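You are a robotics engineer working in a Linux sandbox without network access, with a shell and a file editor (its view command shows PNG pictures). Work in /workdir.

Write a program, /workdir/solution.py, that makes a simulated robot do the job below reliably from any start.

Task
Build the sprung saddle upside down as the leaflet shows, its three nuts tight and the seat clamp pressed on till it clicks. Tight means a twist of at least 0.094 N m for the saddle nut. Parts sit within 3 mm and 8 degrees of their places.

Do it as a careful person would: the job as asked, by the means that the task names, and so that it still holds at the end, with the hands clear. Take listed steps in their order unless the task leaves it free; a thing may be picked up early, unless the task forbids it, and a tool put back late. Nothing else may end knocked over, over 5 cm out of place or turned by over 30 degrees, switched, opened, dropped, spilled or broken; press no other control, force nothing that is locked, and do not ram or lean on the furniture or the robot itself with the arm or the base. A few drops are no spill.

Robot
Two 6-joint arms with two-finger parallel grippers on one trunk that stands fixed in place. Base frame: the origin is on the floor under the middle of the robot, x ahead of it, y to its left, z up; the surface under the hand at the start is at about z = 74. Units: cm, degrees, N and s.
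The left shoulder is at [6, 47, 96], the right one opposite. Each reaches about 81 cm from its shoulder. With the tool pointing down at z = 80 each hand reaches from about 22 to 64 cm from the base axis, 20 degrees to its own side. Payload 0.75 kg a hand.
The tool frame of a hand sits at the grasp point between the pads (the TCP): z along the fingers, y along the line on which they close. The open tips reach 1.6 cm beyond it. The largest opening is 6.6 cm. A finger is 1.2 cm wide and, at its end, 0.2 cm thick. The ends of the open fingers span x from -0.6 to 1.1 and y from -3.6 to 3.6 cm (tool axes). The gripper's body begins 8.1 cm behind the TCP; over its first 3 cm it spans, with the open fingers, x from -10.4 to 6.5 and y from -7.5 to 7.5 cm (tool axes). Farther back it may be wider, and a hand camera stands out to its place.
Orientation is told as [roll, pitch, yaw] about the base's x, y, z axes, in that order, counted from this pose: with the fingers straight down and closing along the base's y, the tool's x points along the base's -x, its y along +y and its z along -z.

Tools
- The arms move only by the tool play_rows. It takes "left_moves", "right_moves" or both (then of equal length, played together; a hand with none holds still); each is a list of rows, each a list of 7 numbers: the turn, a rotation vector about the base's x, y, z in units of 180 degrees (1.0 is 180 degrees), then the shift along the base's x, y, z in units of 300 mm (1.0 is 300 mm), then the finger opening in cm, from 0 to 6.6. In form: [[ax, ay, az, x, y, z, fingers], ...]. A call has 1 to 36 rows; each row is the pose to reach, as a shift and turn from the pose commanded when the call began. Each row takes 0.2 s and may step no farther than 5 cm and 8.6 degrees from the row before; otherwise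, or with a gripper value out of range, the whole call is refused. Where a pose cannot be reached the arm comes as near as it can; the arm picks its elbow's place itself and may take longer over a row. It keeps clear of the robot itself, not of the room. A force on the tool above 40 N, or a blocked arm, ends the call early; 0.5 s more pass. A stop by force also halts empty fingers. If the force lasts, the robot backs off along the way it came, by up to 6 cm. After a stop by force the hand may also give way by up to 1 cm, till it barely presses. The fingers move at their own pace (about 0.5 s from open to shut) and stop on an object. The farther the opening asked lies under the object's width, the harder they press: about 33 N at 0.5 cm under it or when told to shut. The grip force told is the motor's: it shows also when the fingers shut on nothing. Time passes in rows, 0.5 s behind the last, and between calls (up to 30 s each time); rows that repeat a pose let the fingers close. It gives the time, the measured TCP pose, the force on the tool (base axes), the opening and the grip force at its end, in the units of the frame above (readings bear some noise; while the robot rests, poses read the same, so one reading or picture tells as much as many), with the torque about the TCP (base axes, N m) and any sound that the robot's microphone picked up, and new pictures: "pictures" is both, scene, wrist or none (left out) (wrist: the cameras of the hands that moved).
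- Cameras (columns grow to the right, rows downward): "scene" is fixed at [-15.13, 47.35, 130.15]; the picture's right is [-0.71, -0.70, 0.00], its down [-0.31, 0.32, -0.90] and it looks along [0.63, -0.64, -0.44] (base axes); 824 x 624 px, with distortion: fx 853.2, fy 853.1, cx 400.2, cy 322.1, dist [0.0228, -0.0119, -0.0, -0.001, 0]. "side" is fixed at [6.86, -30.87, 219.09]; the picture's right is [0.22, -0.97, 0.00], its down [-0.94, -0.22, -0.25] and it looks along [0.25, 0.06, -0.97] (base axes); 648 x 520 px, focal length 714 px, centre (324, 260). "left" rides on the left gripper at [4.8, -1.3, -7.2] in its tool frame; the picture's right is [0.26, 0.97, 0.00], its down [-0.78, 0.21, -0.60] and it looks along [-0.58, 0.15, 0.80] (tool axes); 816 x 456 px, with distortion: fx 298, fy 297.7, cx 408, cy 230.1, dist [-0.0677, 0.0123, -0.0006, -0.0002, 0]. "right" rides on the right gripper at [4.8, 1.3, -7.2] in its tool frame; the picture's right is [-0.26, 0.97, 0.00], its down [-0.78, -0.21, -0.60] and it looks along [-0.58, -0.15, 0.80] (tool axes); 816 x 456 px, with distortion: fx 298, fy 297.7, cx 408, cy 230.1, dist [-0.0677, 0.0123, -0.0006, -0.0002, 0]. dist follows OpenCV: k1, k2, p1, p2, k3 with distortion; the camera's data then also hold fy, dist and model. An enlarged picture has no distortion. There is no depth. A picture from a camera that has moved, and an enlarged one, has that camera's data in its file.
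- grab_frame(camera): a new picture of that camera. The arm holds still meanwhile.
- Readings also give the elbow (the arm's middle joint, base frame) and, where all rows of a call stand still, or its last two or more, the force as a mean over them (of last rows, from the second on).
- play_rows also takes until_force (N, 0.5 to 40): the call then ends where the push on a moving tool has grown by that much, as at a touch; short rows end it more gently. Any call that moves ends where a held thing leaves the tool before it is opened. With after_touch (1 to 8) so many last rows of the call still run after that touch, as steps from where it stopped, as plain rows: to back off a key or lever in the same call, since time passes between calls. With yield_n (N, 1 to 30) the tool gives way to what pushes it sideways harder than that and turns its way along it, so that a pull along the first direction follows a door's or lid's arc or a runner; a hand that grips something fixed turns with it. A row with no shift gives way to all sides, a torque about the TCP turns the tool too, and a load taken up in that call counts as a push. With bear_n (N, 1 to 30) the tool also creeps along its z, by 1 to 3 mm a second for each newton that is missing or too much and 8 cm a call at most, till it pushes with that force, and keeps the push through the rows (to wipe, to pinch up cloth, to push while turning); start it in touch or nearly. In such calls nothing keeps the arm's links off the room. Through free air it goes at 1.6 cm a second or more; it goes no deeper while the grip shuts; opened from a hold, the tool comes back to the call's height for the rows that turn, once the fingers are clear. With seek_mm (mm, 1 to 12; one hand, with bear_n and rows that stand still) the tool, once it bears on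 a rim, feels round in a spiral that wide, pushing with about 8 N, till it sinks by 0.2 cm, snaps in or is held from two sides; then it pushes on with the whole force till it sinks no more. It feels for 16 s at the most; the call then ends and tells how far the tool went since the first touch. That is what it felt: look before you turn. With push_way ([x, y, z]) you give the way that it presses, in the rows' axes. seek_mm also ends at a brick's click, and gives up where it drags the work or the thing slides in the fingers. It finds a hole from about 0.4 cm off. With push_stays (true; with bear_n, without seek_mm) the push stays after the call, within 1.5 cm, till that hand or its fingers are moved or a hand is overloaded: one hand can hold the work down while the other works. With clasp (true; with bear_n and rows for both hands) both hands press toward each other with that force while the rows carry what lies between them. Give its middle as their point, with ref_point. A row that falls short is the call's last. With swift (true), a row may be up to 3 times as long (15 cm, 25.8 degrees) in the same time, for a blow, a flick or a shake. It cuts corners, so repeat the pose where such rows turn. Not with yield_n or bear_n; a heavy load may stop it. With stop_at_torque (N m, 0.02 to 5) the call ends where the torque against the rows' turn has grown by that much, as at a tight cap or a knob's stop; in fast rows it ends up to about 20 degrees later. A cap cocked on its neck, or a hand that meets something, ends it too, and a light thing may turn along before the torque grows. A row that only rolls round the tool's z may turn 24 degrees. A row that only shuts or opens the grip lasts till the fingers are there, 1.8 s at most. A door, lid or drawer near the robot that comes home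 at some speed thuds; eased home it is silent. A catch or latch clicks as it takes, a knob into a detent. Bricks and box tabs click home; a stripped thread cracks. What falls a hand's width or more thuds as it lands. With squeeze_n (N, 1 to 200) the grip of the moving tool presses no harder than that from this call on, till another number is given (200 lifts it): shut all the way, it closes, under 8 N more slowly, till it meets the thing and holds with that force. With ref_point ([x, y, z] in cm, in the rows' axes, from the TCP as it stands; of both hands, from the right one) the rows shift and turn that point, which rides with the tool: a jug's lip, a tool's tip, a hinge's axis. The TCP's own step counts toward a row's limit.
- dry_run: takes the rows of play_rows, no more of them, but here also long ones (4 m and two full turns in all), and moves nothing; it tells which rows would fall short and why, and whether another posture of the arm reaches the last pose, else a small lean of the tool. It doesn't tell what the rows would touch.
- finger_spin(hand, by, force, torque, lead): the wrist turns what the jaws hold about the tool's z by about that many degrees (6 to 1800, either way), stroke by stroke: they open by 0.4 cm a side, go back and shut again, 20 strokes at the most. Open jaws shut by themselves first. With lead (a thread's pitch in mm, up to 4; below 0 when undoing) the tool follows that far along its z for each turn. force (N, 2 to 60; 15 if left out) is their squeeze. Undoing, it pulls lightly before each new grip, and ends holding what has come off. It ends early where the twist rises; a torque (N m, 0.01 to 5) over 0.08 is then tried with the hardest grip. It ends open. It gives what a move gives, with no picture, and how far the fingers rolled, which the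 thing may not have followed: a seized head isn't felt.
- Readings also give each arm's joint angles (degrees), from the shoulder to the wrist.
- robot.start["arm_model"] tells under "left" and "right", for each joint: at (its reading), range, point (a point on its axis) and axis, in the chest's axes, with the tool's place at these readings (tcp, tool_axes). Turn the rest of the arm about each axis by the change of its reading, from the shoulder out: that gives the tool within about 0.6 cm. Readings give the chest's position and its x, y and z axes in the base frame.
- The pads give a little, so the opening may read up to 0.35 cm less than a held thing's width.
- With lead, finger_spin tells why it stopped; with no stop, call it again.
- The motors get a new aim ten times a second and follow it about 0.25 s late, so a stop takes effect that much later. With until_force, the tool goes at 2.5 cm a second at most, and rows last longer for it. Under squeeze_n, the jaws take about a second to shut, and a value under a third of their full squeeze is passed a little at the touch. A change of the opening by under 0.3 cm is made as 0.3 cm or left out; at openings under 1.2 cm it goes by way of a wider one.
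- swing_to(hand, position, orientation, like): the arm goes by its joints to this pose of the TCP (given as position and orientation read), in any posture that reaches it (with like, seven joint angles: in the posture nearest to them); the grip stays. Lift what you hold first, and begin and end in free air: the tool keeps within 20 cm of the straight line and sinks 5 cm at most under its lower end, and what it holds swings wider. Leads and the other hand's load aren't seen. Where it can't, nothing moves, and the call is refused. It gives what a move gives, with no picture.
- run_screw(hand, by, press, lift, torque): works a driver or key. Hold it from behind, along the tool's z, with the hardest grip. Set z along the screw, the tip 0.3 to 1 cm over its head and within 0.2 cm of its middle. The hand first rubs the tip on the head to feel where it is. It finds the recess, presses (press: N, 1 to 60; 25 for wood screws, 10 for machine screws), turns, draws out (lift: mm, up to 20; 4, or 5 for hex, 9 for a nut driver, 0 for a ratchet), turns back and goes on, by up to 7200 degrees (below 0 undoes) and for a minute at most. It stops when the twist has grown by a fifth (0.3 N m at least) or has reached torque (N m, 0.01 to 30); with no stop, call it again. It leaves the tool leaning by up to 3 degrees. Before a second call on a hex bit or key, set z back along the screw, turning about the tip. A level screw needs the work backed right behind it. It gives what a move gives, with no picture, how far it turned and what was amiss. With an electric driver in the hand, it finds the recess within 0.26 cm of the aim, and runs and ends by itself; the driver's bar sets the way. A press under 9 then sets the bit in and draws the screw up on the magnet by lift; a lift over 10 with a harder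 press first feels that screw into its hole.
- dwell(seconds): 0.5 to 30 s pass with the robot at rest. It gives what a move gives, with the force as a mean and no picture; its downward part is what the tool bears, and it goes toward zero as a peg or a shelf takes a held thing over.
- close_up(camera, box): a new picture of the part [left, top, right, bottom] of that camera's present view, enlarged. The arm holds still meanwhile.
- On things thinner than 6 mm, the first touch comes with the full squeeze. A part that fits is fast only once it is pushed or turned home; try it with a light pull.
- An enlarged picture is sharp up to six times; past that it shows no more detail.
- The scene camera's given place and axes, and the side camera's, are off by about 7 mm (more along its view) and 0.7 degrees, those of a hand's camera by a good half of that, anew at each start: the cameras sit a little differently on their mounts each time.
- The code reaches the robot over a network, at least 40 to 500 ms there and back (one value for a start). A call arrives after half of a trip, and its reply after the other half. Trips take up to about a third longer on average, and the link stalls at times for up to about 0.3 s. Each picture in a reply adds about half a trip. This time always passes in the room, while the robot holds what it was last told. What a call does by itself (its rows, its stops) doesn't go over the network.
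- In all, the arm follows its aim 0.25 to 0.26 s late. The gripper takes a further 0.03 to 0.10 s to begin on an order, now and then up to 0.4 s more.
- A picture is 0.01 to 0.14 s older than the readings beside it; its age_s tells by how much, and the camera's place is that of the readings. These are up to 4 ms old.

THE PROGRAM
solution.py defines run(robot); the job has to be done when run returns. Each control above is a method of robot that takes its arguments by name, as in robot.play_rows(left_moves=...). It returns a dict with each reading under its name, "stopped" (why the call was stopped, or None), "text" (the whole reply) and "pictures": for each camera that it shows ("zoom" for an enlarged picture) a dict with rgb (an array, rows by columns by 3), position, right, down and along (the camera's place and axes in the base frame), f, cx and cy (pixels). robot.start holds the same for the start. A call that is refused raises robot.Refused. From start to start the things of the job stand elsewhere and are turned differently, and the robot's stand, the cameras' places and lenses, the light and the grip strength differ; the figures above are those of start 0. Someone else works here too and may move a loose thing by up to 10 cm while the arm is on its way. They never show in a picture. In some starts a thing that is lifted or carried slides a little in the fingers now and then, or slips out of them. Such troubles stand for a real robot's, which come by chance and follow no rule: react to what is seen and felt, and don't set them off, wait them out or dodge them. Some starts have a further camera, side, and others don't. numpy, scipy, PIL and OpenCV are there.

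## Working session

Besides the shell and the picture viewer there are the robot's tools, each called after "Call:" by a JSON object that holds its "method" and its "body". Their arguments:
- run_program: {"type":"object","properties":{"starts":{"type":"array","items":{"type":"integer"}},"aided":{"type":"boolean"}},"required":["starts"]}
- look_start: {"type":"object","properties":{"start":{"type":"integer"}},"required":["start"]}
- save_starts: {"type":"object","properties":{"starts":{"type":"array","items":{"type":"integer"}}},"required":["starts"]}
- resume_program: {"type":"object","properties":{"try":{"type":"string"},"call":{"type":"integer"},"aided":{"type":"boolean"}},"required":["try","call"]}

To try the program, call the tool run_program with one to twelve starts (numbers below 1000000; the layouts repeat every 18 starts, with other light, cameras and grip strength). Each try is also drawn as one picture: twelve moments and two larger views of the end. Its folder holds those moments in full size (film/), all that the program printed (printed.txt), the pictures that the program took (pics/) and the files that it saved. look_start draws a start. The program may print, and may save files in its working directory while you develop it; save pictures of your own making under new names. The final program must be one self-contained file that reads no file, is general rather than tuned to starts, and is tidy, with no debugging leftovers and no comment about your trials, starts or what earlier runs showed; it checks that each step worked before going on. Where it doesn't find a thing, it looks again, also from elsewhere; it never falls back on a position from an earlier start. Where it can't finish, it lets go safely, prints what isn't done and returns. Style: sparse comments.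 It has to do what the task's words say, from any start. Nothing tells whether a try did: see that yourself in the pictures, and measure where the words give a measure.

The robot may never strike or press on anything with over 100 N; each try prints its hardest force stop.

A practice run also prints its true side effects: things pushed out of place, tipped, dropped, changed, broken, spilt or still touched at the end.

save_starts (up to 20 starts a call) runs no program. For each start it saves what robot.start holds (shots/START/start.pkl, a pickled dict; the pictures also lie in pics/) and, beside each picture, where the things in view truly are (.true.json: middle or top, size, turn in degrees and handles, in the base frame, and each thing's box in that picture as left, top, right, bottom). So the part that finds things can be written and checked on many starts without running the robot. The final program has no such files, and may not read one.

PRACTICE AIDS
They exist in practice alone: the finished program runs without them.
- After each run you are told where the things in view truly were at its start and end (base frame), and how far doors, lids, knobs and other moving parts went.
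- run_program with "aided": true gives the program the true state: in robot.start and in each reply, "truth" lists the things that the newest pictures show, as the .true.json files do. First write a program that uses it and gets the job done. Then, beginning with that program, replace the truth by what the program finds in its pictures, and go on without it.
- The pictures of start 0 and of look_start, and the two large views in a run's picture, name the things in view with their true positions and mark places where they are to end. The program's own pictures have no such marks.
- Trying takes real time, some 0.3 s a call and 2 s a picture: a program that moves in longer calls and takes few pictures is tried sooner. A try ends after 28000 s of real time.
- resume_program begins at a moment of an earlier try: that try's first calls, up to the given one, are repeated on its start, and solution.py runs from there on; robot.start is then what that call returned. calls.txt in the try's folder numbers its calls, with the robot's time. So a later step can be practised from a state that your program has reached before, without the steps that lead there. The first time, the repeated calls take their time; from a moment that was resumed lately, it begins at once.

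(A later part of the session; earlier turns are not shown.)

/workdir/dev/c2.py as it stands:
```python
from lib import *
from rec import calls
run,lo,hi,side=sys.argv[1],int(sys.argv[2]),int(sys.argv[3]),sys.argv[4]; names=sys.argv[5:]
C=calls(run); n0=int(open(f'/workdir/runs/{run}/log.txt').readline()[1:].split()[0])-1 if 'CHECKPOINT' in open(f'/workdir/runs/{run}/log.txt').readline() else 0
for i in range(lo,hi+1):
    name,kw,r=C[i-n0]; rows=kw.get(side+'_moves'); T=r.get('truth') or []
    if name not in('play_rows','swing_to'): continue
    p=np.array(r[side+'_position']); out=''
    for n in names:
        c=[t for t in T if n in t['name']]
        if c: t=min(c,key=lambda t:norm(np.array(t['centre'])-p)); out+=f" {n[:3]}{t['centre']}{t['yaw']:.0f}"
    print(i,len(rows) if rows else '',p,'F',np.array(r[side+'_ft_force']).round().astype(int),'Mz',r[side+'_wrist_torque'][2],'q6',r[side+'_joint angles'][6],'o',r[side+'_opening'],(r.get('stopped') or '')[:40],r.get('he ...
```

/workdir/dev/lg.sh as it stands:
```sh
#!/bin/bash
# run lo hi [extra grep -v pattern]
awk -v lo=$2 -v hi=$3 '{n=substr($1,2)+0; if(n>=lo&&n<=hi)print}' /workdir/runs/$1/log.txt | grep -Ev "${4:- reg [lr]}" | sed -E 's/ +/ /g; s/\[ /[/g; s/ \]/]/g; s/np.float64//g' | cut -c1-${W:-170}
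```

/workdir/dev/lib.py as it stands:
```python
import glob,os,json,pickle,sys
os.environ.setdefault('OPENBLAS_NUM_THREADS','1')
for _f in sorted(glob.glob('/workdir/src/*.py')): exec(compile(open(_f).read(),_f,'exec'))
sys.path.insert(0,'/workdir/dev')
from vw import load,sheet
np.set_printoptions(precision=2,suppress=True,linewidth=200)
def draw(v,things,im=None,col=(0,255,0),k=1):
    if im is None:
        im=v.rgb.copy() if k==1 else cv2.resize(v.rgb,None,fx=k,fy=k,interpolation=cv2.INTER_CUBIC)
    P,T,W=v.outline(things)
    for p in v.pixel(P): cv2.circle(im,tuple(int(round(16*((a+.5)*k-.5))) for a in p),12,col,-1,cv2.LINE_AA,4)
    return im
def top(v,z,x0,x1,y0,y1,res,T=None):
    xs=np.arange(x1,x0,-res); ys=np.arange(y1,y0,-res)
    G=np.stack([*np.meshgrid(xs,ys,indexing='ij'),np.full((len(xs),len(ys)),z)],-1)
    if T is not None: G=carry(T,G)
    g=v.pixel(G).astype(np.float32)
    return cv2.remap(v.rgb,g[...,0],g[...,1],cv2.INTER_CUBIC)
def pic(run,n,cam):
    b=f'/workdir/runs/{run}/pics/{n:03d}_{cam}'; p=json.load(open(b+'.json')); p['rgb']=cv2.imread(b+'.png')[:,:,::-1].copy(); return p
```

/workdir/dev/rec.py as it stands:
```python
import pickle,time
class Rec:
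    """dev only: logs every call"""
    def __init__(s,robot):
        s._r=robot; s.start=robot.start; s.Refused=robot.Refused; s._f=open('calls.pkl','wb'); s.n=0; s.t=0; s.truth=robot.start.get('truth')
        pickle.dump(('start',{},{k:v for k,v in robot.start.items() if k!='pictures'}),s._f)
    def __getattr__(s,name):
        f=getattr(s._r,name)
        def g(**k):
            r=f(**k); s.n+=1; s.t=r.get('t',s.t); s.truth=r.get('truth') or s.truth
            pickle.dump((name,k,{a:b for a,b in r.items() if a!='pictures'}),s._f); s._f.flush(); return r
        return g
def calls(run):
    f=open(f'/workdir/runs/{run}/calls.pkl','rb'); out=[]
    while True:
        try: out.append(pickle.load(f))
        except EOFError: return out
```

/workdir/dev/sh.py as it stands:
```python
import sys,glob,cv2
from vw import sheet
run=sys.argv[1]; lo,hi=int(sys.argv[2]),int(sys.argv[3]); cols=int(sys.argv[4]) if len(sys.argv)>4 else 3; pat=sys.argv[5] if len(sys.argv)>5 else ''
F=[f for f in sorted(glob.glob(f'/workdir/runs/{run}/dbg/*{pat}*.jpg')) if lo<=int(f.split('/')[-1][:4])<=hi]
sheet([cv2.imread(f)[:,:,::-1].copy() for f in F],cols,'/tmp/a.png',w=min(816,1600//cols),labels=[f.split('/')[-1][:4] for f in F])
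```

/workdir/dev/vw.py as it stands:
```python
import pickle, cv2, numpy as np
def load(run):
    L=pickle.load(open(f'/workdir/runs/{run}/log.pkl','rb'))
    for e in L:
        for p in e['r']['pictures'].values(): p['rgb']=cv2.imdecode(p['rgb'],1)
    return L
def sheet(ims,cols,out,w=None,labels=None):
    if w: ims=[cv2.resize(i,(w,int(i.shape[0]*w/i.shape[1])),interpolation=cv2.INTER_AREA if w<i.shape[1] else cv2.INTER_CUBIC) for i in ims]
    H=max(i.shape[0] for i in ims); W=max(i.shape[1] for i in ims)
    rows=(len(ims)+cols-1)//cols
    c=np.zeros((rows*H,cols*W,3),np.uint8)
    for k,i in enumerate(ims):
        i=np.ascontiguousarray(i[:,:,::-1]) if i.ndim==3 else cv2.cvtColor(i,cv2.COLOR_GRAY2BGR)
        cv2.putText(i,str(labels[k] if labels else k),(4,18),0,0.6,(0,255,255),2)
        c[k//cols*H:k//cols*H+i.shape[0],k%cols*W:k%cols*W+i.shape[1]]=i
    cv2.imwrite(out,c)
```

View /tmp/a.png

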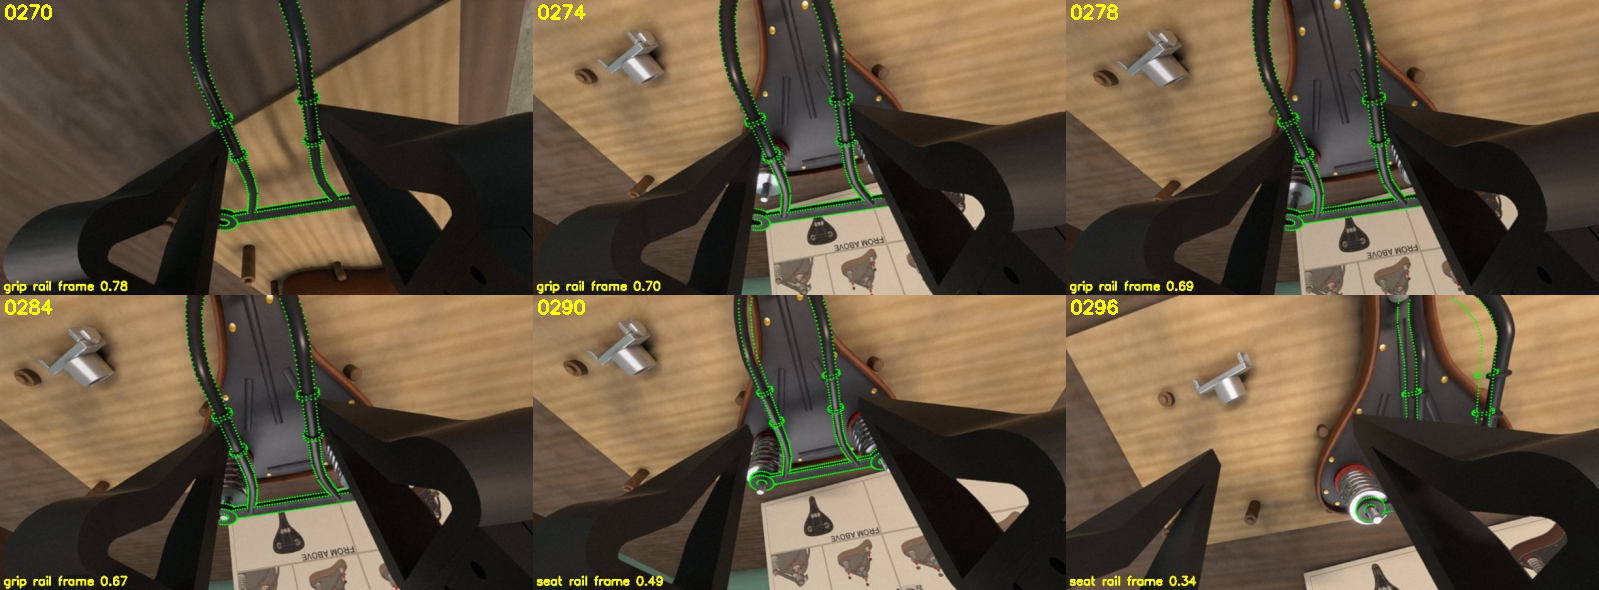

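```bash
cd /workdir; dev/lg.sh 022_start3 1153 1250 | cut -c1-150; dev/lg.sh 022_start11 362 400 | cut -c1-150;  dev/lg.sh 022_start11 760 826 | cut -c1-150
```

```text
[1153 1753s] CHECKPOINT 11 seat clamp cpu 68
[1155 1753s] pick right seat clamp [-12.41 -13.6 76.34] yaw -61 tilt 89.8 err [-0.21 0. -0.06] yaw 29.0 tilt 90 lean 45 q [21. 34. 118. 59. 55. 33.]
[1158 1758s] sight 0.5 sight seat clamp [-12.29 -13.63 76.32] yaw -64 tilt 89.9 err [-0.09 -0.03 -0.08] yaw 29.0 tilt 90
[1159 1760s] settled 1 [[-0.5, -0.4, 0.2]]
[1161 1764s] settled 2 [[0.3, 0.4, 1.0]]
[1164 1768s] >> the right arm stopped in row 6 (right hand): the held thing left the tool; the commanded pose is now the measured one
[1164 1768s] recover
[1167 1772s] survey ['right'] [-21. -26.58] [0.52 -0.58] 99 4
[1175 1788s] find_parts cpu 2.5 missing ['seat clamp'] leaflet (array([29.97, 7.35]), -8)
[1175 1788s] doubtful 4
[1178 1793s] sight 0.43 find_parts seat clamp [-12.25 -13.14 76.33] yaw -76 tilt 89.9 err [-0.05 0.06 0.03] yaw 14.0 tilt 90
[1180 1793s] pick right seat clamp [-12.25 -13.14 76.33] yaw -76 tilt 89.9 err [-0.05 0.06 0.03] yaw 14.0 tilt 90 lean 45 q [22. 30. 126. 73. 47. -147
[1183 1799s] sight 0.4 sight seat clamp [-12.31 -13.32 76.32] yaw -76 tilt 90.0 err [-0.11 -0.12 0.02] yaw 14.0 tilt 90
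[1184 1802s] settled 1 [[-0.7, -0.9, -0.5]]
[1185 1804s] settled 1 [[0.6, 0.1, -0.4]]
[1190 1808s] grip 0.51 open 2.8 at [0.4 -0.01 1.17] seat clamp [-12.32 -13.29 79.14] yaw 104 tilt 89.8 err [-0.12 -0.09 -0.06] yaw 14.0 tilt 90
[1190 1808s] set_down right (array([-2. , -14. , 76.62]), (0.0))
[1194 1816s] grip 0.51 open 2.8 at [0.38 -0.02 1.23] seat clamp [-2.1 -14. 79.34] yaw -31 tilt 1.1 err [-0.1 -0.1 -0.06] yaw -128.0 tilt 1
[1195 1819s] settled 1 [[-1.2, -0.4, -1.0]]
[1196 1821s] settled 1 [[-0.4, -0.2, -0.3]]
[1200 1824s] sight 0.56 sight seat clamp [-2.14 -13.94 76.62] yaw -38 tilt 0.1 err [-0.14 -0.04 0.02] yaw -127.0 tilt 0
[1202 1824s] pick right seat clamp [-2.14 -13.94 76.62] yaw -38 tilt 0.1 err [-0.14 -0.04 0.02] yaw -127.0 tilt 0 lean 0 q [35. 34. 96. -0. 50. 72.]
[1205 1828s] sight 0.62 sight seat clamp [-2.14 -13.87 76.61] yaw -37 tilt 0.2 err [-0.14 0.03 0.01] yaw -127.0 tilt 0
[1206 1830s] settled 1 [[0.5, 0.0, 0.8]]
[1209 1835s] settled 3 [[-0.3, 0.5, 0.4]]
[1214 1839s] grip 0.61 open 2.83 at [0.29 -0.01 1.21] seat clamp [-2.03 -13.92 79.6] yaw -37 tilt 0.5 err [-0.13 -0.02 0.] yaw -127.0 tilt 0
[1218 1843s] grip 0.62 open 2.83 at [0.28 -0.02 1.22] seat clamp [-0.93 1.02 87.96] yaw -0 tilt 1.5 err [-0.13 0.02 -0.04] yaw -90.0 tilt 1
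[1220 1846s] settled 2 [[-0.4, 0.9, 1.4], [-0.5, 0.9, 1.4]]
[1222 1846s] grip 0.64 open 2.83 at [0.27 -0.02 1.24] seat clamp [-0.77 1.18 87.31] yaw -0 tilt 0.1 err [-0.17 -0.02 -0.09] yaw -91.0 tilt 1
[1225 1851s] settled 3 [[-0.2, -0.4, -0.6], [-0.2, -0.4, -0.5]]
[1226 1856s] wriggled 0.1 [1.9 -0.1 2.2]
[1228 1856s] grip 0.61 open 2.83 at [0.32 -0.01 1.14] seat clamp [-0.71 1.03 86.29] yaw -0 tilt 7.8 err [-0.11 -0.07 -0.01] yaw -90.0 tilt 8
[1229 1862s] wriggled 0.18 [0.5 0.1 0.7]
[1231 1862s] grip 0.59 open 2.83 at [0.32 -0. 1.13] seat clamp [-0.7 1.08 85.86] yaw -0 tilt 0.1 err [-0.2 -0.02 -0.04] yaw -91.0 tilt 0
[1233 1862s] grip 0.59 open 2.83 at [0.32 -0. 1.13] seat clamp [-0.7 1.07 85.87] yaw -1 tilt 0.1 err [-0.1 -0.03 -0.03] yaw -91.0 tilt 0
[1234 1867s] press 18 [0.5, 0.5, 17.6] None [-0.48 1.01 87.63]
[1235 1869s] press 22 [0.9, 0.3, 19.6] None [-0.52 1.01 87.62]
[1236 1870s] press 26 [0.2, 0.7, 19.9] None [-0.5 1. 87.53]
[1237 1872s] press 30 [-0.7, -1.4, 20.2] None [-0.54 0.97 87.28]
[1238 1874s] press 34 [4.6, 6.9, 33.2] snap [-0.53 0.96 87.21]
[1243 1879s] seat 0.63 seat clamp [-0.71 1.02 85.7] yaw 0 tilt 0.6 err [-0.11 -0.08 0.] yaw -90.0 tilt 0 saddle [-0.5 0.01] -0.12
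[1243 1879s] >> done: seat clamp
[1243 1879s] recover
[1247 1888s] END cpu 80
[362 615s] settled 5 [[-0.7, 0.2, -0.6]]
[367 621s] grip 0.56 open 1.87 at [0.42 -0.01 1.36] washer [-3.42 23.72 78.9] yaw 72 tilt 0.8 err [-0.02 0.02 0.] yaw -94.0 tilt 1
[371 627s] grip 0.61 open 1.87 at [0.41 -0.01 1.39] washer [7.01 -4.79 88.55] yaw 90 tilt 0.2 err [0.01 0.11 0.05] yaw -76.0 tilt 0
[374 634s] settled 3 [[0.6, -0.3, -0.3]]
[376 634s] grip 0.65 open 1.87 at [0.42 -0.01 1.36] washer [7.06 -4.78 86.95] yaw 90 tilt 0.2 err [-0.04 0.02 0.05] yaw -76.0 tilt 0
[377 636s] settled 1 [[0.3, -0.4, 1.5]]
[378 642s] wriggled 0.1 [0.4 2.6 4.4]
[380 642s] grip 0.61 open 1.87 at [0.42 -0.01 1.36] washer [7.06 -4.47 86.21] yaw 90 tilt 0.3 err [0.06 0.03 0.01] yaw -76.0 tilt 0
[380 642s] >> the washer did not go on
[380 642s] recover
[384 646s] grip 0.64 open 1.87 at [0.42 -0.01 1.36] washer [7.23 -4.47 87.64] yaw 91 tilt 0.3 err [0.03 0.03 0.04] yaw -75.0 tilt 0
[388 649s] grip 0.62 open 1.87 at [0.42 -0.01 1.37] washer [7.02 -4.88 88.45] yaw 91 tilt 0.3 err [0.02 0.02 0.05] yaw -75.0 tilt 0
[389 652s] settled 1 [[1.0, -0.8, -0.6]]
[391 652s] grip 0.65 open 1.87 at [0.42 -0.01 1.36] washer [7.12 -4.87 86.91] yaw 91 tilt 0.2 err [0.02 0.03 0.01] yaw -75.0 tilt 0
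[392 655s] settled 1 [[-0.0, -0.5, -0.1]]
[393 661s] wriggled 0.1 [-1.2 -0.4 -2.5]
[395 661s] grip 0.63 open 1.87 at [0.43 -0. 1.35] washer [6.95 -4.81 85.55] yaw 91 tilt 0.2 err [0.05 -0.01 0.05] yaw -75.0 tilt 0
[399 666s] seat 0.54 washer [6.96 -4.8 84.91] yaw 0 tilt 0.2 err [-0.04 -0. 0.01] yaw -75.0 tilt 0 saddle [-0.27 -0.07] 0.41
[399 666s] >> done: washer on the right stud
[400 668s] CHECKPOINT 7 washer on the left stud cpu 52
[761 1264s] stroke 60 twist 0.04 open 1.29
[766 1269s] nut 0.24 behind -0.2 nut [6.85 6.86 85.34] yaw 10 tilt 0.0 err [0.05 0.06 0.04] yaw -19.0 tilt 0
[767 1272s] settled 1 [[0.2, 0.7, 0.4]]
[769 1277s] stroke 60 twist 0.064 open 1.26
[774 1282s] nut 0.17 behind 1.3 nut [6.79 6.87 85.31] yaw -48 tilt 0.0 err [0.09 0.07 0.01] yaw -77.0 tilt 0
[777 1287s] settled 3 [[-0.5, 0.1, -0.9]]
[778 1293s] >> the fingers missed the nut
[778 1293s] recover
[784 1300s] nut 0.71 behind -2.2 nut [6.97 6.89 85.3] yaw 10 tilt 0.0 err [0.07 0.09 -0.] yaw -80.0 tilt 0
[785 1303s] settled 1 [[-0.4, -0.5, -1.0]]
[787 1309s] stroke 60 twist 0.05 open 1.26
[792 1314s] nut 0.1 behind 2.4 nut [6.99 6.88 85.26] yaw -47 tilt 0.0 err [0.09 0.08 -0.04] yaw -137.0 tilt 0
[800 1328s] settled 8 [[0.5, -0.3, 0.2]]
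[802 1334s] stroke 62 stopped twist 0.031 open 1.29
[808 1339s] nut 0.1 behind 5.6 nut [7.06 6.89 85.27] yaw -76 tilt 0.0 err [0.06 0.09 -0.03] yaw -166.0 tilt 0
[812 1347s] settled 4 [[-0.1, -0.8, -0.3]]
[820 1360s] >> [0. 0.14 0.13 0.16 0.2 0.12 0.19 0.22]
[820 1360s] trial 0.208 open 1.22
[824 1363s] nut 0.83 behind 1.8 nut [7.05 6.89 85.29] yaw -87 tilt 0.0 err [0.05 0.09 -0.01] yaw -177.0 tilt 0
[824 1363s] >> nut on the left stud: tightened with 0.17 N m
[824 1363s] >> done: nut on the left stud
[825 1365s] CHECKPOINT 9 nut on the right stud cpu 64
```

```bash
cd /workdir/dev; python c2.py 022_start3 1159 1167 right "seat clamp" | cut -c1-190; python c2.py 022_start3 1184 1189 right "seat clamp" | cut -c1-190; python c2.py 022_start11 775 779 right "saddle nut" | cut -c1-190;  dev=1; for r in 0 1 3 4 7 11; do grep -h "pick .* seat clamp" ../runs/022_start$r/log.txt | sed -E 's/ +/ /g' | cut -c1-150; done; grep -h "pick .* seat clamp\|left the tool" ../runs/021_start5/log.txt | sed -E 's/ +/ /g'| cut -c1-150; python sh.py 022_start3 1158 1190 2 sight
```

```text
1159 7 [ 32.43 -22.19  78.03] F [1 0 0] Mz 0.09 q6 34.5 o 4.12    sea[32.0, -20.7, 76.3]28
1160 5 [ 32.4  -22.2   76.87] F [-1  0 -1] Mz -0.07 q6 32.8 o 4.12    sea[32.0, -20.7, 76.3]28
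1161 4 [ 32.5  -22.11  76.92] F [ 0  0 -2] Mz -0.02 q6 32.7 o 4.12    sea[32.0, -20.7, 76.3]27
1162 2 [ 32.48 -22.12  76.92] F [1 0 0] Mz -0.05 q6 32.7 o 2.8    sea[32.0, -20.6, 76.3]26
1163 3 [ 32.47 -22.12  76.92] F [ 0  0 -1] Mz -0.02 q6 32.7 o 2.8    sea[32.0, -20.6, 76.3]26
1164 7 [ 32.31 -22.09  79.98] F [-1  0  2] Mz 0.06 q6 37.2 o 0.0 stopped in row 6 (right hand): the held    sea[32.0, -20.3, 76.3]14
1165 2 [ 32.32 -22.08  79.99] F [-2  0  0] Mz 0.01 q6 37.2 o 1.01    sea[32.0, -20.3, 76.3]14
1166 7 [ 32.44 -22.    82.43] F [ 2  2 -1] Mz -0.03 q6 41.2 o 1.01    sea[32.0, -20.3, 76.3]14
1167  [ 32.43 -22.    82.43] F [ 0  0 -1] Mz -0.02 q6 41.2 o 1.01    sea[32.0, -20.3, 76.3]14
1184 7 [ 31.92 -21.49  78.52] F [-1  0  0] Mz -0.03 q6 -144.8 o 4.06    sea[32.0, -20.3, 76.3]14
1185 5 [ 32.04 -21.38  77.34] F [ 0 -1  0] Mz 0.09 q6 -147.5 o 4.06    sea[32.0, -20.3, 76.3]14
1186 2 [ 32.03 -21.39  77.34] F [1 0 0] Mz 0.0 q6 -147.4 o 2.8    sea[32.0, -20.3, 76.3]14
1187 3 [ 32.03 -21.39  77.34] F [1 0 1] Mz -0.03 q6 -147.4 o 2.8    sea[32.0, -20.3, 76.3]14
1188 7 [ 32.06 -21.36  80.19] F [ 4  3 -3] Mz 0.04 q6 -141.4 o 2.8    sea[32.0, -20.3, 79.2]14
775 4 [55.78 -4.73 87.41] F [-6 -6 -2] Mz 0.02 q6 -31.0 o 2.24    sad[56.2, -5.2, 85.3]-77
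776 4 [55.86 -4.48 87.77] F [3 2 0] Mz -0.01 q6 -31.1 o 2.24    sad[56.2, -5.2, 85.3]-77
777 4 [55.69 -4.6  87.25] F [4 5 2] Mz 0.02 q6 -30.8 o 2.28    sad[56.2, -5.2, 85.3]-77
778 2 [55.66 -4.57 87.06] F [6 5 1] Mz 0.04 q6 -30.8 o 1.87    sad[56.4, -5.2, 85.3]-80
779 2 [55.6  -4.63 87.06] F [-4 -2 -1] Mz -0.01 q6 -30.8 o 2.86    sad[56.4, -5.2, 85.3]-80
[685 1143s] pick right seat clamp [ -9.99 -12.45 76.63] yaw -180 tilt 0.1 err [0.01 0.05 0.03] yaw -90.0 tilt 0 lean 0 q [ 35. 14. 133. 4. 33. 37.]
[1155 1753s] pick right seat clamp [-12.41 -13.6 76.34] yaw -61 tilt 89.8 err [-0.21 0. -0.06] yaw 29.0 tilt 90 lean 45 q [ 21. 34. 118. 59. 55. 33.]
[1180 1793s] pick right seat clamp [-12.25 -13.14 76.33] yaw -76 tilt 89.9 err [-0.05 0.06 0.03] yaw 14.0 tilt 90 lean 45 q [ 22. 30. 126. 73. 47. -14
[1202 1824s] pick right seat clamp [ -2.14 -13.94 76.62] yaw -38 tilt 0.1 err [-0.14 -0.04 0.02] yaw -127.0 tilt 0 lean 0 q [35. 34. 96. -0. 50. 72.]
[735 1293s] pick right seat clamp [ -9.66 -17.94 76.34] yaw 126 tilt 89.7 err [-0.16 -0.14 -0.06] yaw -144.0 tilt 90 lean 0 q [ 26. 12. 141. 4. 26. 81
[771 1350s] pick right seat clamp [ 1.76 -15.6 76.35] yaw -59 tilt 72.9 err [-0.04 0. -0.05] yaw 31.0 tilt 73 lean 48 q [ -1. 41. 100. 45. 72. -146.]
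[842 1322s] pick right seat clamp [-11.88 -18.71 76.35] yaw -159 tilt 89.6 err [-0.08 0.29 -0.05] yaw -69.0 tilt 90 lean 0 q [ 31. 18. 129. 1. 34. 9.]
[878 1371s] pick right seat clamp [-6.23 -9.68 76.35] yaw -61 tilt 73.0 err [-0.03 0.02 -0.05] yaw 29.0 tilt 73 lean 28 q [ 24. 33. 106. 37. 52. -123.
[900 1399s] pick right seat clamp [-12.08 -18.04 76.63] yaw -1 tilt 0.2 err [-0.08 -0.04 0.03] yaw -90.0 tilt 0 lean 0 q [ 32. 17. 128. 1. 36. 32.]
[1071 1883s] pick right seat clamp [ -9.97 -12.49 76.63] yaw -0 tilt 0.3 err [0.03 0.01 0.03] yaw -90.0 tilt 0 lean 0 q [ 34. 27. 109. 1. 41. 35.]
[828 1409s] pick right seat clamp [-13.91 -15.6 76.34] yaw 136 tilt 74.2 err [-0.01 -0. -0.06] yaw -134.0 tilt 73 lean 29 q [ 44. 14. 146. -57. 33. 14
[853 1442s] pick right seat clamp [ -2. -13.98 76.61] yaw 150 tilt 0.2 err [-0. -0.08 0.01] yaw -120.0 tilt 0 lean 0 q [ 15. 24. 114. 3. 40. 44.]
[869 1467s] >> the right arm stopped in row 7 (right hand): the held thing left the tool; the commanded pose is now the measured one
[882 1483s] pick right seat clamp [ -2.15 -13.8 76.64] yaw 149 tilt 0.9 err [ 0.05 -0. 0.04] yaw -121.0 tilt 0 lean 1 q [ 16. 24. 114. 2. 40. 48.]
[894 1503s] >> the right arm stopped in row 5 (right hand): the held thing left the tool; the commanded pose is now the measured one
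[907 1527s] pick right seat clamp [ -1.09 -13.65 76.65] yaw 148 tilt 0.5 err [ 0.01 -0.05 0.05] yaw -122.0 tilt 0 lean 0 q [ 15. 25. 112. 4. 41. 46.]
```

View /tmp/a.png

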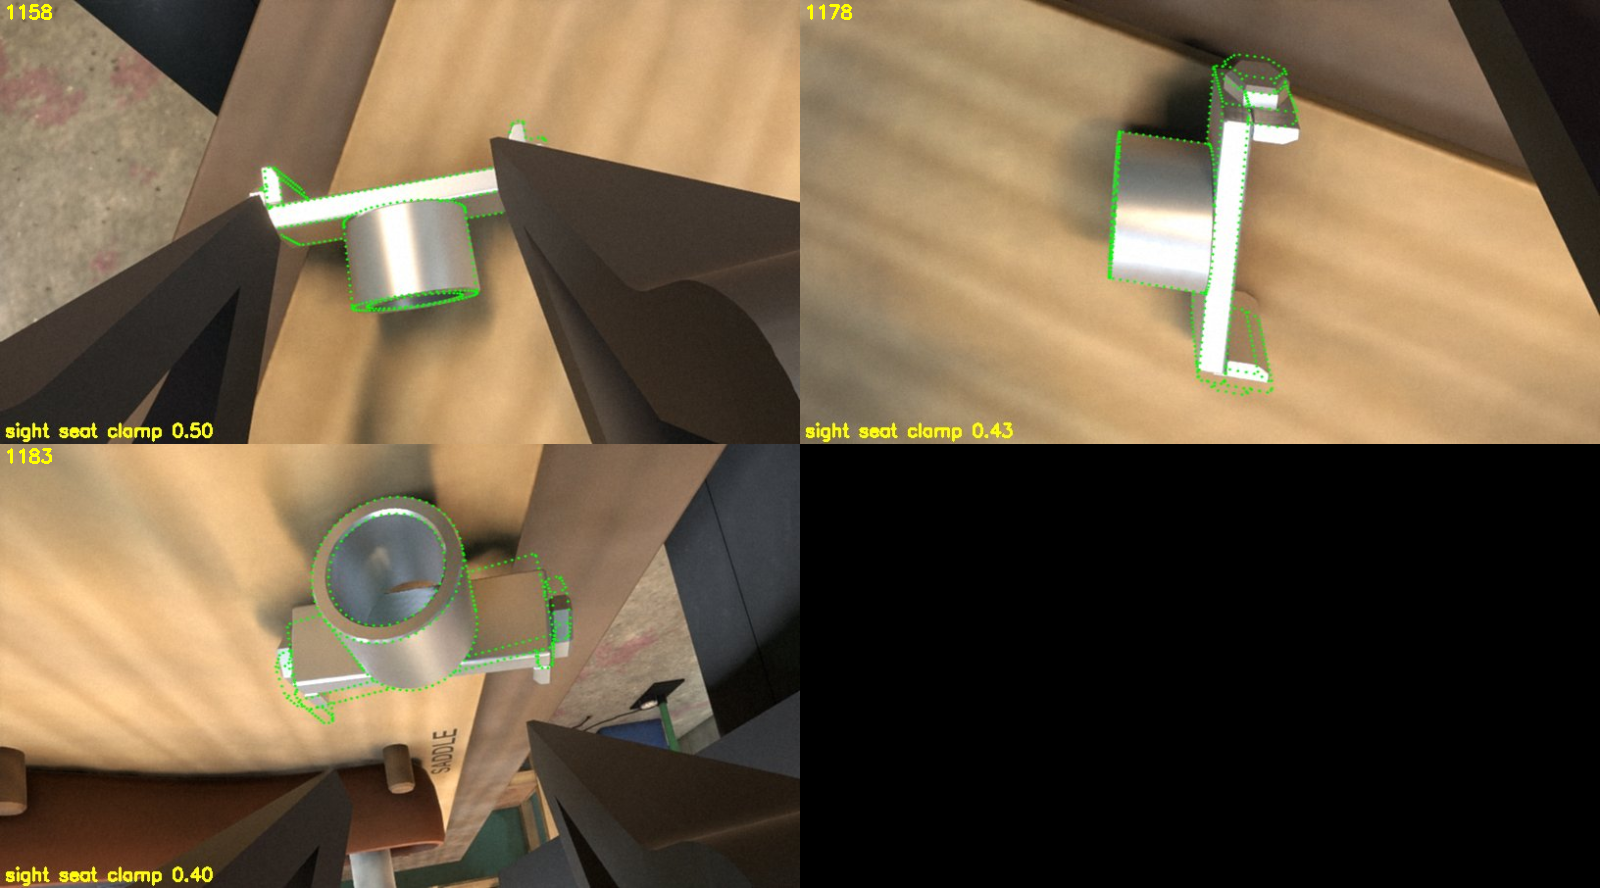

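```bash
cd /workdir/dev; python c2.py 021_start5 857 870 right "seat clamp" | cut -c1-160; python c2.py 021_start5 886 895 right "seat clamp" | cut -c1-160; python c2.py 021_start5 911 922 right "seat clamp" | cut -c1-160; ./lg.sh 021_start5 856 922 | grep "grip\|settled" | cut -c1-150; python - <<'E'
from rec import calls
C=calls('022_start3'); print(C[1164][2]['text'][:900]); print(C[1162][1])
E
```

```text
857 6 [ 42.7  -35.93  79.54] F [-1  0 -1] Mz -0.02 q6 42.6 o 4.12    sea[42.5, -36.0, 76.6]-120
858 4 [ 42.85 -36.03  79.63] F [ 4  1 -1] Mz 0.01 q6 43.0 o 4.12    sea[42.5, -36.0, 76.6]-120
859 5 [ 42.71 -36.03  78.39] F [-1  0  0] Mz 0.02 q6 43.0 o 4.12    sea[42.5, -36.0, 76.6]-120
860 4 [ 42.92 -36.01  78.39] F [-1  0  0] Mz 0.0 q6 42.0 o 4.12    sea[42.5, -36.0, 76.6]-120
861 4 [ 42.86 -36.06  78.41] F [ 0  0 -1] Mz -0.01 q6 41.0 o 4.12    sea[42.5, -36.0, 76.6]-120
862 4 [ 42.81 -36.05  78.41] F [-1  0 -1] Mz 0.0 q6 40.1 o 4.12    sea[42.5, -36.0, 76.6]-120
863 4 [ 42.81 -35.99  78.45] F [1 1 1] Mz -0.01 q6 38.9 o 4.12    sea[42.5, -36.0, 76.6]-120
864 4 [ 42.75 -36.04  78.42] F [-2 -1  0] Mz -0.03 q6 38.2 o 4.12    sea[42.5, -36.0, 76.6]-120
865 4 [ 42.86 -36.03  78.44] F [ 0 -1  0] Mz 0.03 q6 37.2 o 4.12    sea[42.5, -36.0, 76.6]-120
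866 4 [ 42.82 -36.04  78.44] F [1 1 0] Mz -0.06 q6 36.3 o 4.12    sea[42.5, -36.0, 76.6]-120
867 2 [ 42.87 -36.    78.44] F [2 2 0] Mz 0.01 q6 36.3 o 2.81    sea[42.5, -35.9, 76.7]-120
868 3 [ 42.87 -36.    78.44] F [2 1 2] Mz 0.02 q6 36.3 o 2.81    sea[42.6, -35.9, 76.7]-120
869 7 [ 42.78 -35.88  81.29] F [ 0  0 -1] Mz 0.02 q6 35.5 o 0.0 stopped in row 7 (right hand): the held    sea[42.3, -35.9, 76.6]-121
870 2 [ 42.78 -35.87  81.29] F [1 1 0] Mz 0.02 q6 35.3 o 0.99    sea[42.3, -35.9, 76.6]-121
886 7 [ 42.68 -35.96  79.62] F [ 2  0 -1] Mz 0.0 q6 45.4 o 4.06    sea[42.3, -35.9, 76.6]-121
887 5 [ 42.67 -36.06  78.42] F [ 3  1 -1] Mz 0.02 q6 45.7 o 4.06    sea[42.3, -35.9, 76.6]-121
888 2 [ 42.7  -36.08  78.42] F [ 2  0 -1] Mz -0.01 q6 45.9 o 2.84    sea[42.3, -35.9, 76.7]-121
889 3 [ 42.69 -36.08  78.43] F [1 1 0] Mz -0.02 q6 45.9 o 2.84    sea[42.3, -35.9, 76.7]-121
890 7 [ 42.72 -36.07  81.37] F [ 2  0 -2] Mz 0.04 q6 46.2 o 2.84    sea[42.4, -36.0, 79.6]-121
894 11 [ 45.26 -32.54  89.02] F [-1  0  0] Mz 0.04 q6 43.4 o 0.0 stopped in row 5 (right hand): the held    sea[43.4, -35.7, 76.6]-122
895 2 [ 45.26 -32.54  89.02] F [-1  0  0] Mz 0.01 q6 43.3 o 0.99    sea[43.4, -35.7, 76.6]-122
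911 7 [ 43.71 -35.9   79.63] F [-3 -1 -1] Mz 0.01 q6 46.1 o 4.09    sea[43.4, -35.7, 76.6]-122
912 5 [ 43.67 -36.01  78.38] F [ 0  0 -1] Mz 0.01 q6 46.2 o 4.09    sea[43.4, -35.7, 76.6]-122
913 4 [ 43.79 -35.97  78.39] F [ 1  0 -1] Mz 0.04 q6 46.2 o 4.09    sea[43.4, -35.7, 76.6]-122
914 2 [ 43.8  -35.97  78.4 ] F [ 1 -1  0] Mz -0.03 q6 46.4 o 2.84    sea[43.4, -35.8, 76.7]-122
915 3 [ 43.81 -35.96  78.4 ] F [ 0 -1  0] Mz -0.03 q6 46.4 o 2.84    sea[43.4, -35.8, 76.7]-122
916 7 [ 43.67 -35.96  81.24] F [ 1  0 -1] Mz 0.0 q6 46.3 o 2.84    sea[43.3, -35.8, 79.5]-122
920 13 [ 44.68 -21.27  89.75] F [-4 -2 -3] Mz 0.01 q6 33.4 o 2.84    sea[44.3, -21.5, 87.9]-91
[858 1450s] settled 2 [[0.1, 1.4, -0.3]]
[866 1462s] settled 8 [[-0.4, 1.1, -0.3]]
[886 1493s] settled 1 [[-0.1, 0.8, -0.3]]
[887 1495s] settled 1 [[-0.2, -0.1, -0.3]]
[892 1500s] grip 0.65 open 2.84 at [0.42 -0.02 1.12] seat clamp [-2.13 -13.89 79.57] yaw 149 tilt 1.0 err [-0.03 0.01 -0.03] yaw -121.0 tilt 0
[911 1538s] settled 1 [[-0.5, 0.5, -0.3]]
[913 1541s] settled 2 [[0.3, -0.2, -0.6]]
[918 1546s] grip 0.64 open 2.84 at [0.47 -0.02 1.11] seat clamp [-1.18 -13.7 79.47] yaw 148 tilt 1.1 err [0.02 -0. -0.03] yaw -122.0 tilt 0
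[922 1550s] grip 0.57 open 2.84 at [0.47 -0.02 1.09] seat clamp [-0.12 0.55 87.91] yaw 179 tilt 0.4 err [-0.02 -0.05 -0.09] yaw -91.0 tilt 1
t: 1768.5
left_position: [28.13, 47.99, 105.98]
left_orientation: [0.1, 0.2, 0.3]
left_ft_force: [-0.5, -0.2, -0.6]
left_wrist_torque: [-0.01, -0.01, 0.0]
left_opening: 2.52
left_finger_force: 0.1
left_joint angles: [-2.4, -26.0, 0.0, 115.2, -0.1, 91.0, -2.2]
left_elbow: [-1.8, 46.7, 125.62]
right_position: [32.31, -22.09, 79.98]
right_orientation: [0.9, 45.7, -62.1]
right_ft_force: [-0.7, -0.4, 1.7]
right_wrist_torque: [0.05, 0.03, 0.06]
right_opening: 0.0
right_finger_force: 18.6
right_joint angles: [20.3, 28.2, 0.0, 120.7, 59.0, 56.2, 37.2]
right_elbow: [24.21, -40.19, 119.6]
right joints allow a turn about the tool's z of: [130.0, -210.0]
chest position: [-0.01, -0.01, 95.98]
chest axes: [[1.0, 0.0, 0.0], [0.0, 1.0, 0.0], [0.0, 0.0, 1.0]]
stopped in row 6 (right hand): the held thing left the tool; the commanded pose is now the measured one
{'right_moves': [[0.0, 0.0, 0.0, 0.0, 0.0, 0.0, 0.0], [0.0, 0.0, 0.0, 0.0, 0.0, 0.0, 0.0]], 'squeeze_n': 30}
```

```bash
cd /workdir/dev; grep -h "washer" ../runs/022_start3/log.txt | grep "pick\|seat" | sed -E 's/ +/ /g' | cut -c1-150; for r in 0 1 3 4 7 11; do echo $r unsettled $(grep -c unsettled ../runs/022_start$r/log.txt) regfail $(grep -c FAILED ../runs/022_start$r/log.txt) strokes $(grep -c "stroke" ../runs/022_start$r/log.txt) pics $(ls ../runs/022_start$r/pics/*.png | wc -l) $(grep "seat .* seat clamp" ../runs/022_start$r/log.txt | sed -E 's/.*saddle/saddle/'); done; grep -h "lowered to 0.[125]" ../runs/022_start*/log.txt | sed -E 's/ +/ /g' | awk '{print $5,$6,$7,$8}' | tr '\n' ';' | cut -c1-1200; echo; grep -h ">> \[0" ../runs/022_start*/log.txt | sed -E 's/ +/ /g' | cut -c1-100
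```

```text
[333 494s] pick left washer [-3.53 29.04 75.8 ] yaw 0 tilt 0.0 err [-0.03 0.04 0. ] yaw -90.0 tilt 0 lean 0 q [-38. 34. 99. 5. 48. 8.]
[356 524s] pick right washer [-11.92 9.97 75. ] yaw -90 tilt 0.1 err [-0.02 -0.03 -0. ] yaw -133.0 tilt 0 lean 12 q [ 65. 52. 65. -12. 56. 54.]
[387 565s] seat 0.82 washer [ 7.18 -4.67 84.9 ] yaw 1 tilt 0.7 err [-0.02 0.03 0. ] yaw -117.0 tilt 0 saddle [-0.07 0.05] 0.65
[391 571s] pick left washer [-3.54 23.54 75.8 ] yaw -0 tilt 0.0 err [-0.04 0.04 0. ] yaw -90.0 tilt 0 lean 25 q [-33. 36. 99. -30. 44. 98.]
[421 609s] seat 0.82 washer [ 7.1 6.97 84.93] yaw 0 tilt 0.3 err [ 0. -0.03 0.03] yaw -32.0 tilt 0 saddle [-0.05 0.1 ] 0.46
0 unsettled 10 regfail 0 strokes 13 pics 366
1 unsettled 1 regfail 0 strokes 24 pics 232 saddle [ 0.2 -0.2] -0.06
3 unsettled 2 regfail 0 strokes 57 pics 354 saddle [-0.5 0.01] -0.12
4 unsettled 0 regfail 0 strokes 24 pics 262 saddle [-0.45 -0.09] 0.4
7 unsettled 0 regfail 0 strokes 35 pics 302 saddle [-0.24 -0.16] -0.03
11 unsettled 0 regfail 0 strokes 54 pics 334 saddle [0.03 0.04] -1.51
0.5 [0.05 0.48] [-1.9,;0.5 [0.11 0.59] [-1.2,;0.25 [0.08 0.25] [5.0,;0.25 [0.08 0.33] [0.4,;0.25 [0.05 0.31] [1.2,;0.25 [0.21 0.88] [-2.2,;0.5 [0.05 0.49] [-2.7,;0.5 [0.03 0.4 ];0.25 [0.04 0.18] [1.2,;0.25 [0.05 0.11] [0.1,;0.25 [0.06 0.19] [-0.1,;0.25 [0.14 0.16] [-1.5,;0.5 [0.05 0.46] [0.6,;0.5 [0.01 0.55] [-6.0,;0.25 [0.09 0.1 ];0.25 [0.1 0.06] [-0.4,;0.25 [0.01 0.39] [-1.8,;0.25 [0.04 0.18] [0.8,;0.5 [0.09 0.52] [3.9,;0.5 [0.04 0.16] [5.0,;0.25 [0.05 0.04] [3.1,;0.25 [0.04 0.44] [-5.1,;0.25 [0.14 0.37] [-0.1,;0.25 [0.02 0.35] [5.4,;0.5 [0.06 0.47] [2.7,;0.5 [0.13 0.49] [5.3,;0.25 [0.05 0.25] [1.0,;0.25 [0.06 0.31] [1.6,;0.25 [0.03 0.18] [1.6,;0.25 [0.02 0.18] [-0.4,;0.5 [0.01 0.5 ];0.5 [0.03 0.47] [-0.8,;0.25 [0.07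 0.21] [-0.6,;0.25 [0.05 0.2 ];0.25 [0.07 0.22] [-0.3,;0.25 [0.06 0.16] [2.7,;

[452 796s] >> [0. 0.09 0.12 0.12 0.14 0.21]
[585 1060s] >> [0. 0.08 0.1 0.11 0.13 0.15 0.13 0.15 0.18 0.2 0.2 ]
[444 702s] >> [0. 0.1 0.09 0.12 0.1 0.14 0.14 0.15 0.16 0.18 0.2 ]
[562 919s] >> [0. 0.1 0.05 0.09 0.1 0.15 0.17 0.13 0.15 0.24]
[678 1139s] >> [0. 0.1 0.21 0.22]
[820 1360s] >> [0. 0.14 0.13 0.16 0.2 0.12 0.19 0.22]
[940 1605s] >> [0. 0.15 0.14 0.16 0.16 0.2 ]
[1064 1877s] >> [0. 0.12 0.16 0.17 0.15 0.2 0.24]
[867 1220s] >> [0. 0.13 0.16 0.16 0.25]
[961 1386s] >> [0. 0.05 0.01 0.03 0.03 0.05 0.06 0.02 0.02 0.04 0.07 0.07]
[1017 1497s] >> [0. 0.12 0.12 0.17 0.16 0.18 0.17 0.21]
[1148 1748s] >> [0. 0.15 0.19 0.19]
[479 795s] >> [0. 0.05 0.12 0.12 0.12 0.13 0.11 0.16 0.16 0.15 0.2 0.18]
[607 1041s] >> [0. 0.11 0.1 0.08 0.11 0.15 0.12 0.16 0.17 0.17 0.18 0.22]
[728 1288s] >> [0. 0.11 0.17 0.15 0.17 0.22]
[588 866s] >> [0. 0.1 0.13 0.13 0.1 0.14 0.12 0.12 0.12 0.09 0.15 0.11]
[597 876s] >> [0. 0.15 0.22]
[715 1092s] >> [0. 0.13 0.12 0.13 0.15 0.13 0.12 0.14 0.19 0.19]
[835 1318s] >> [0. 0.12 0.12 0.16 0.19 0.18]
```

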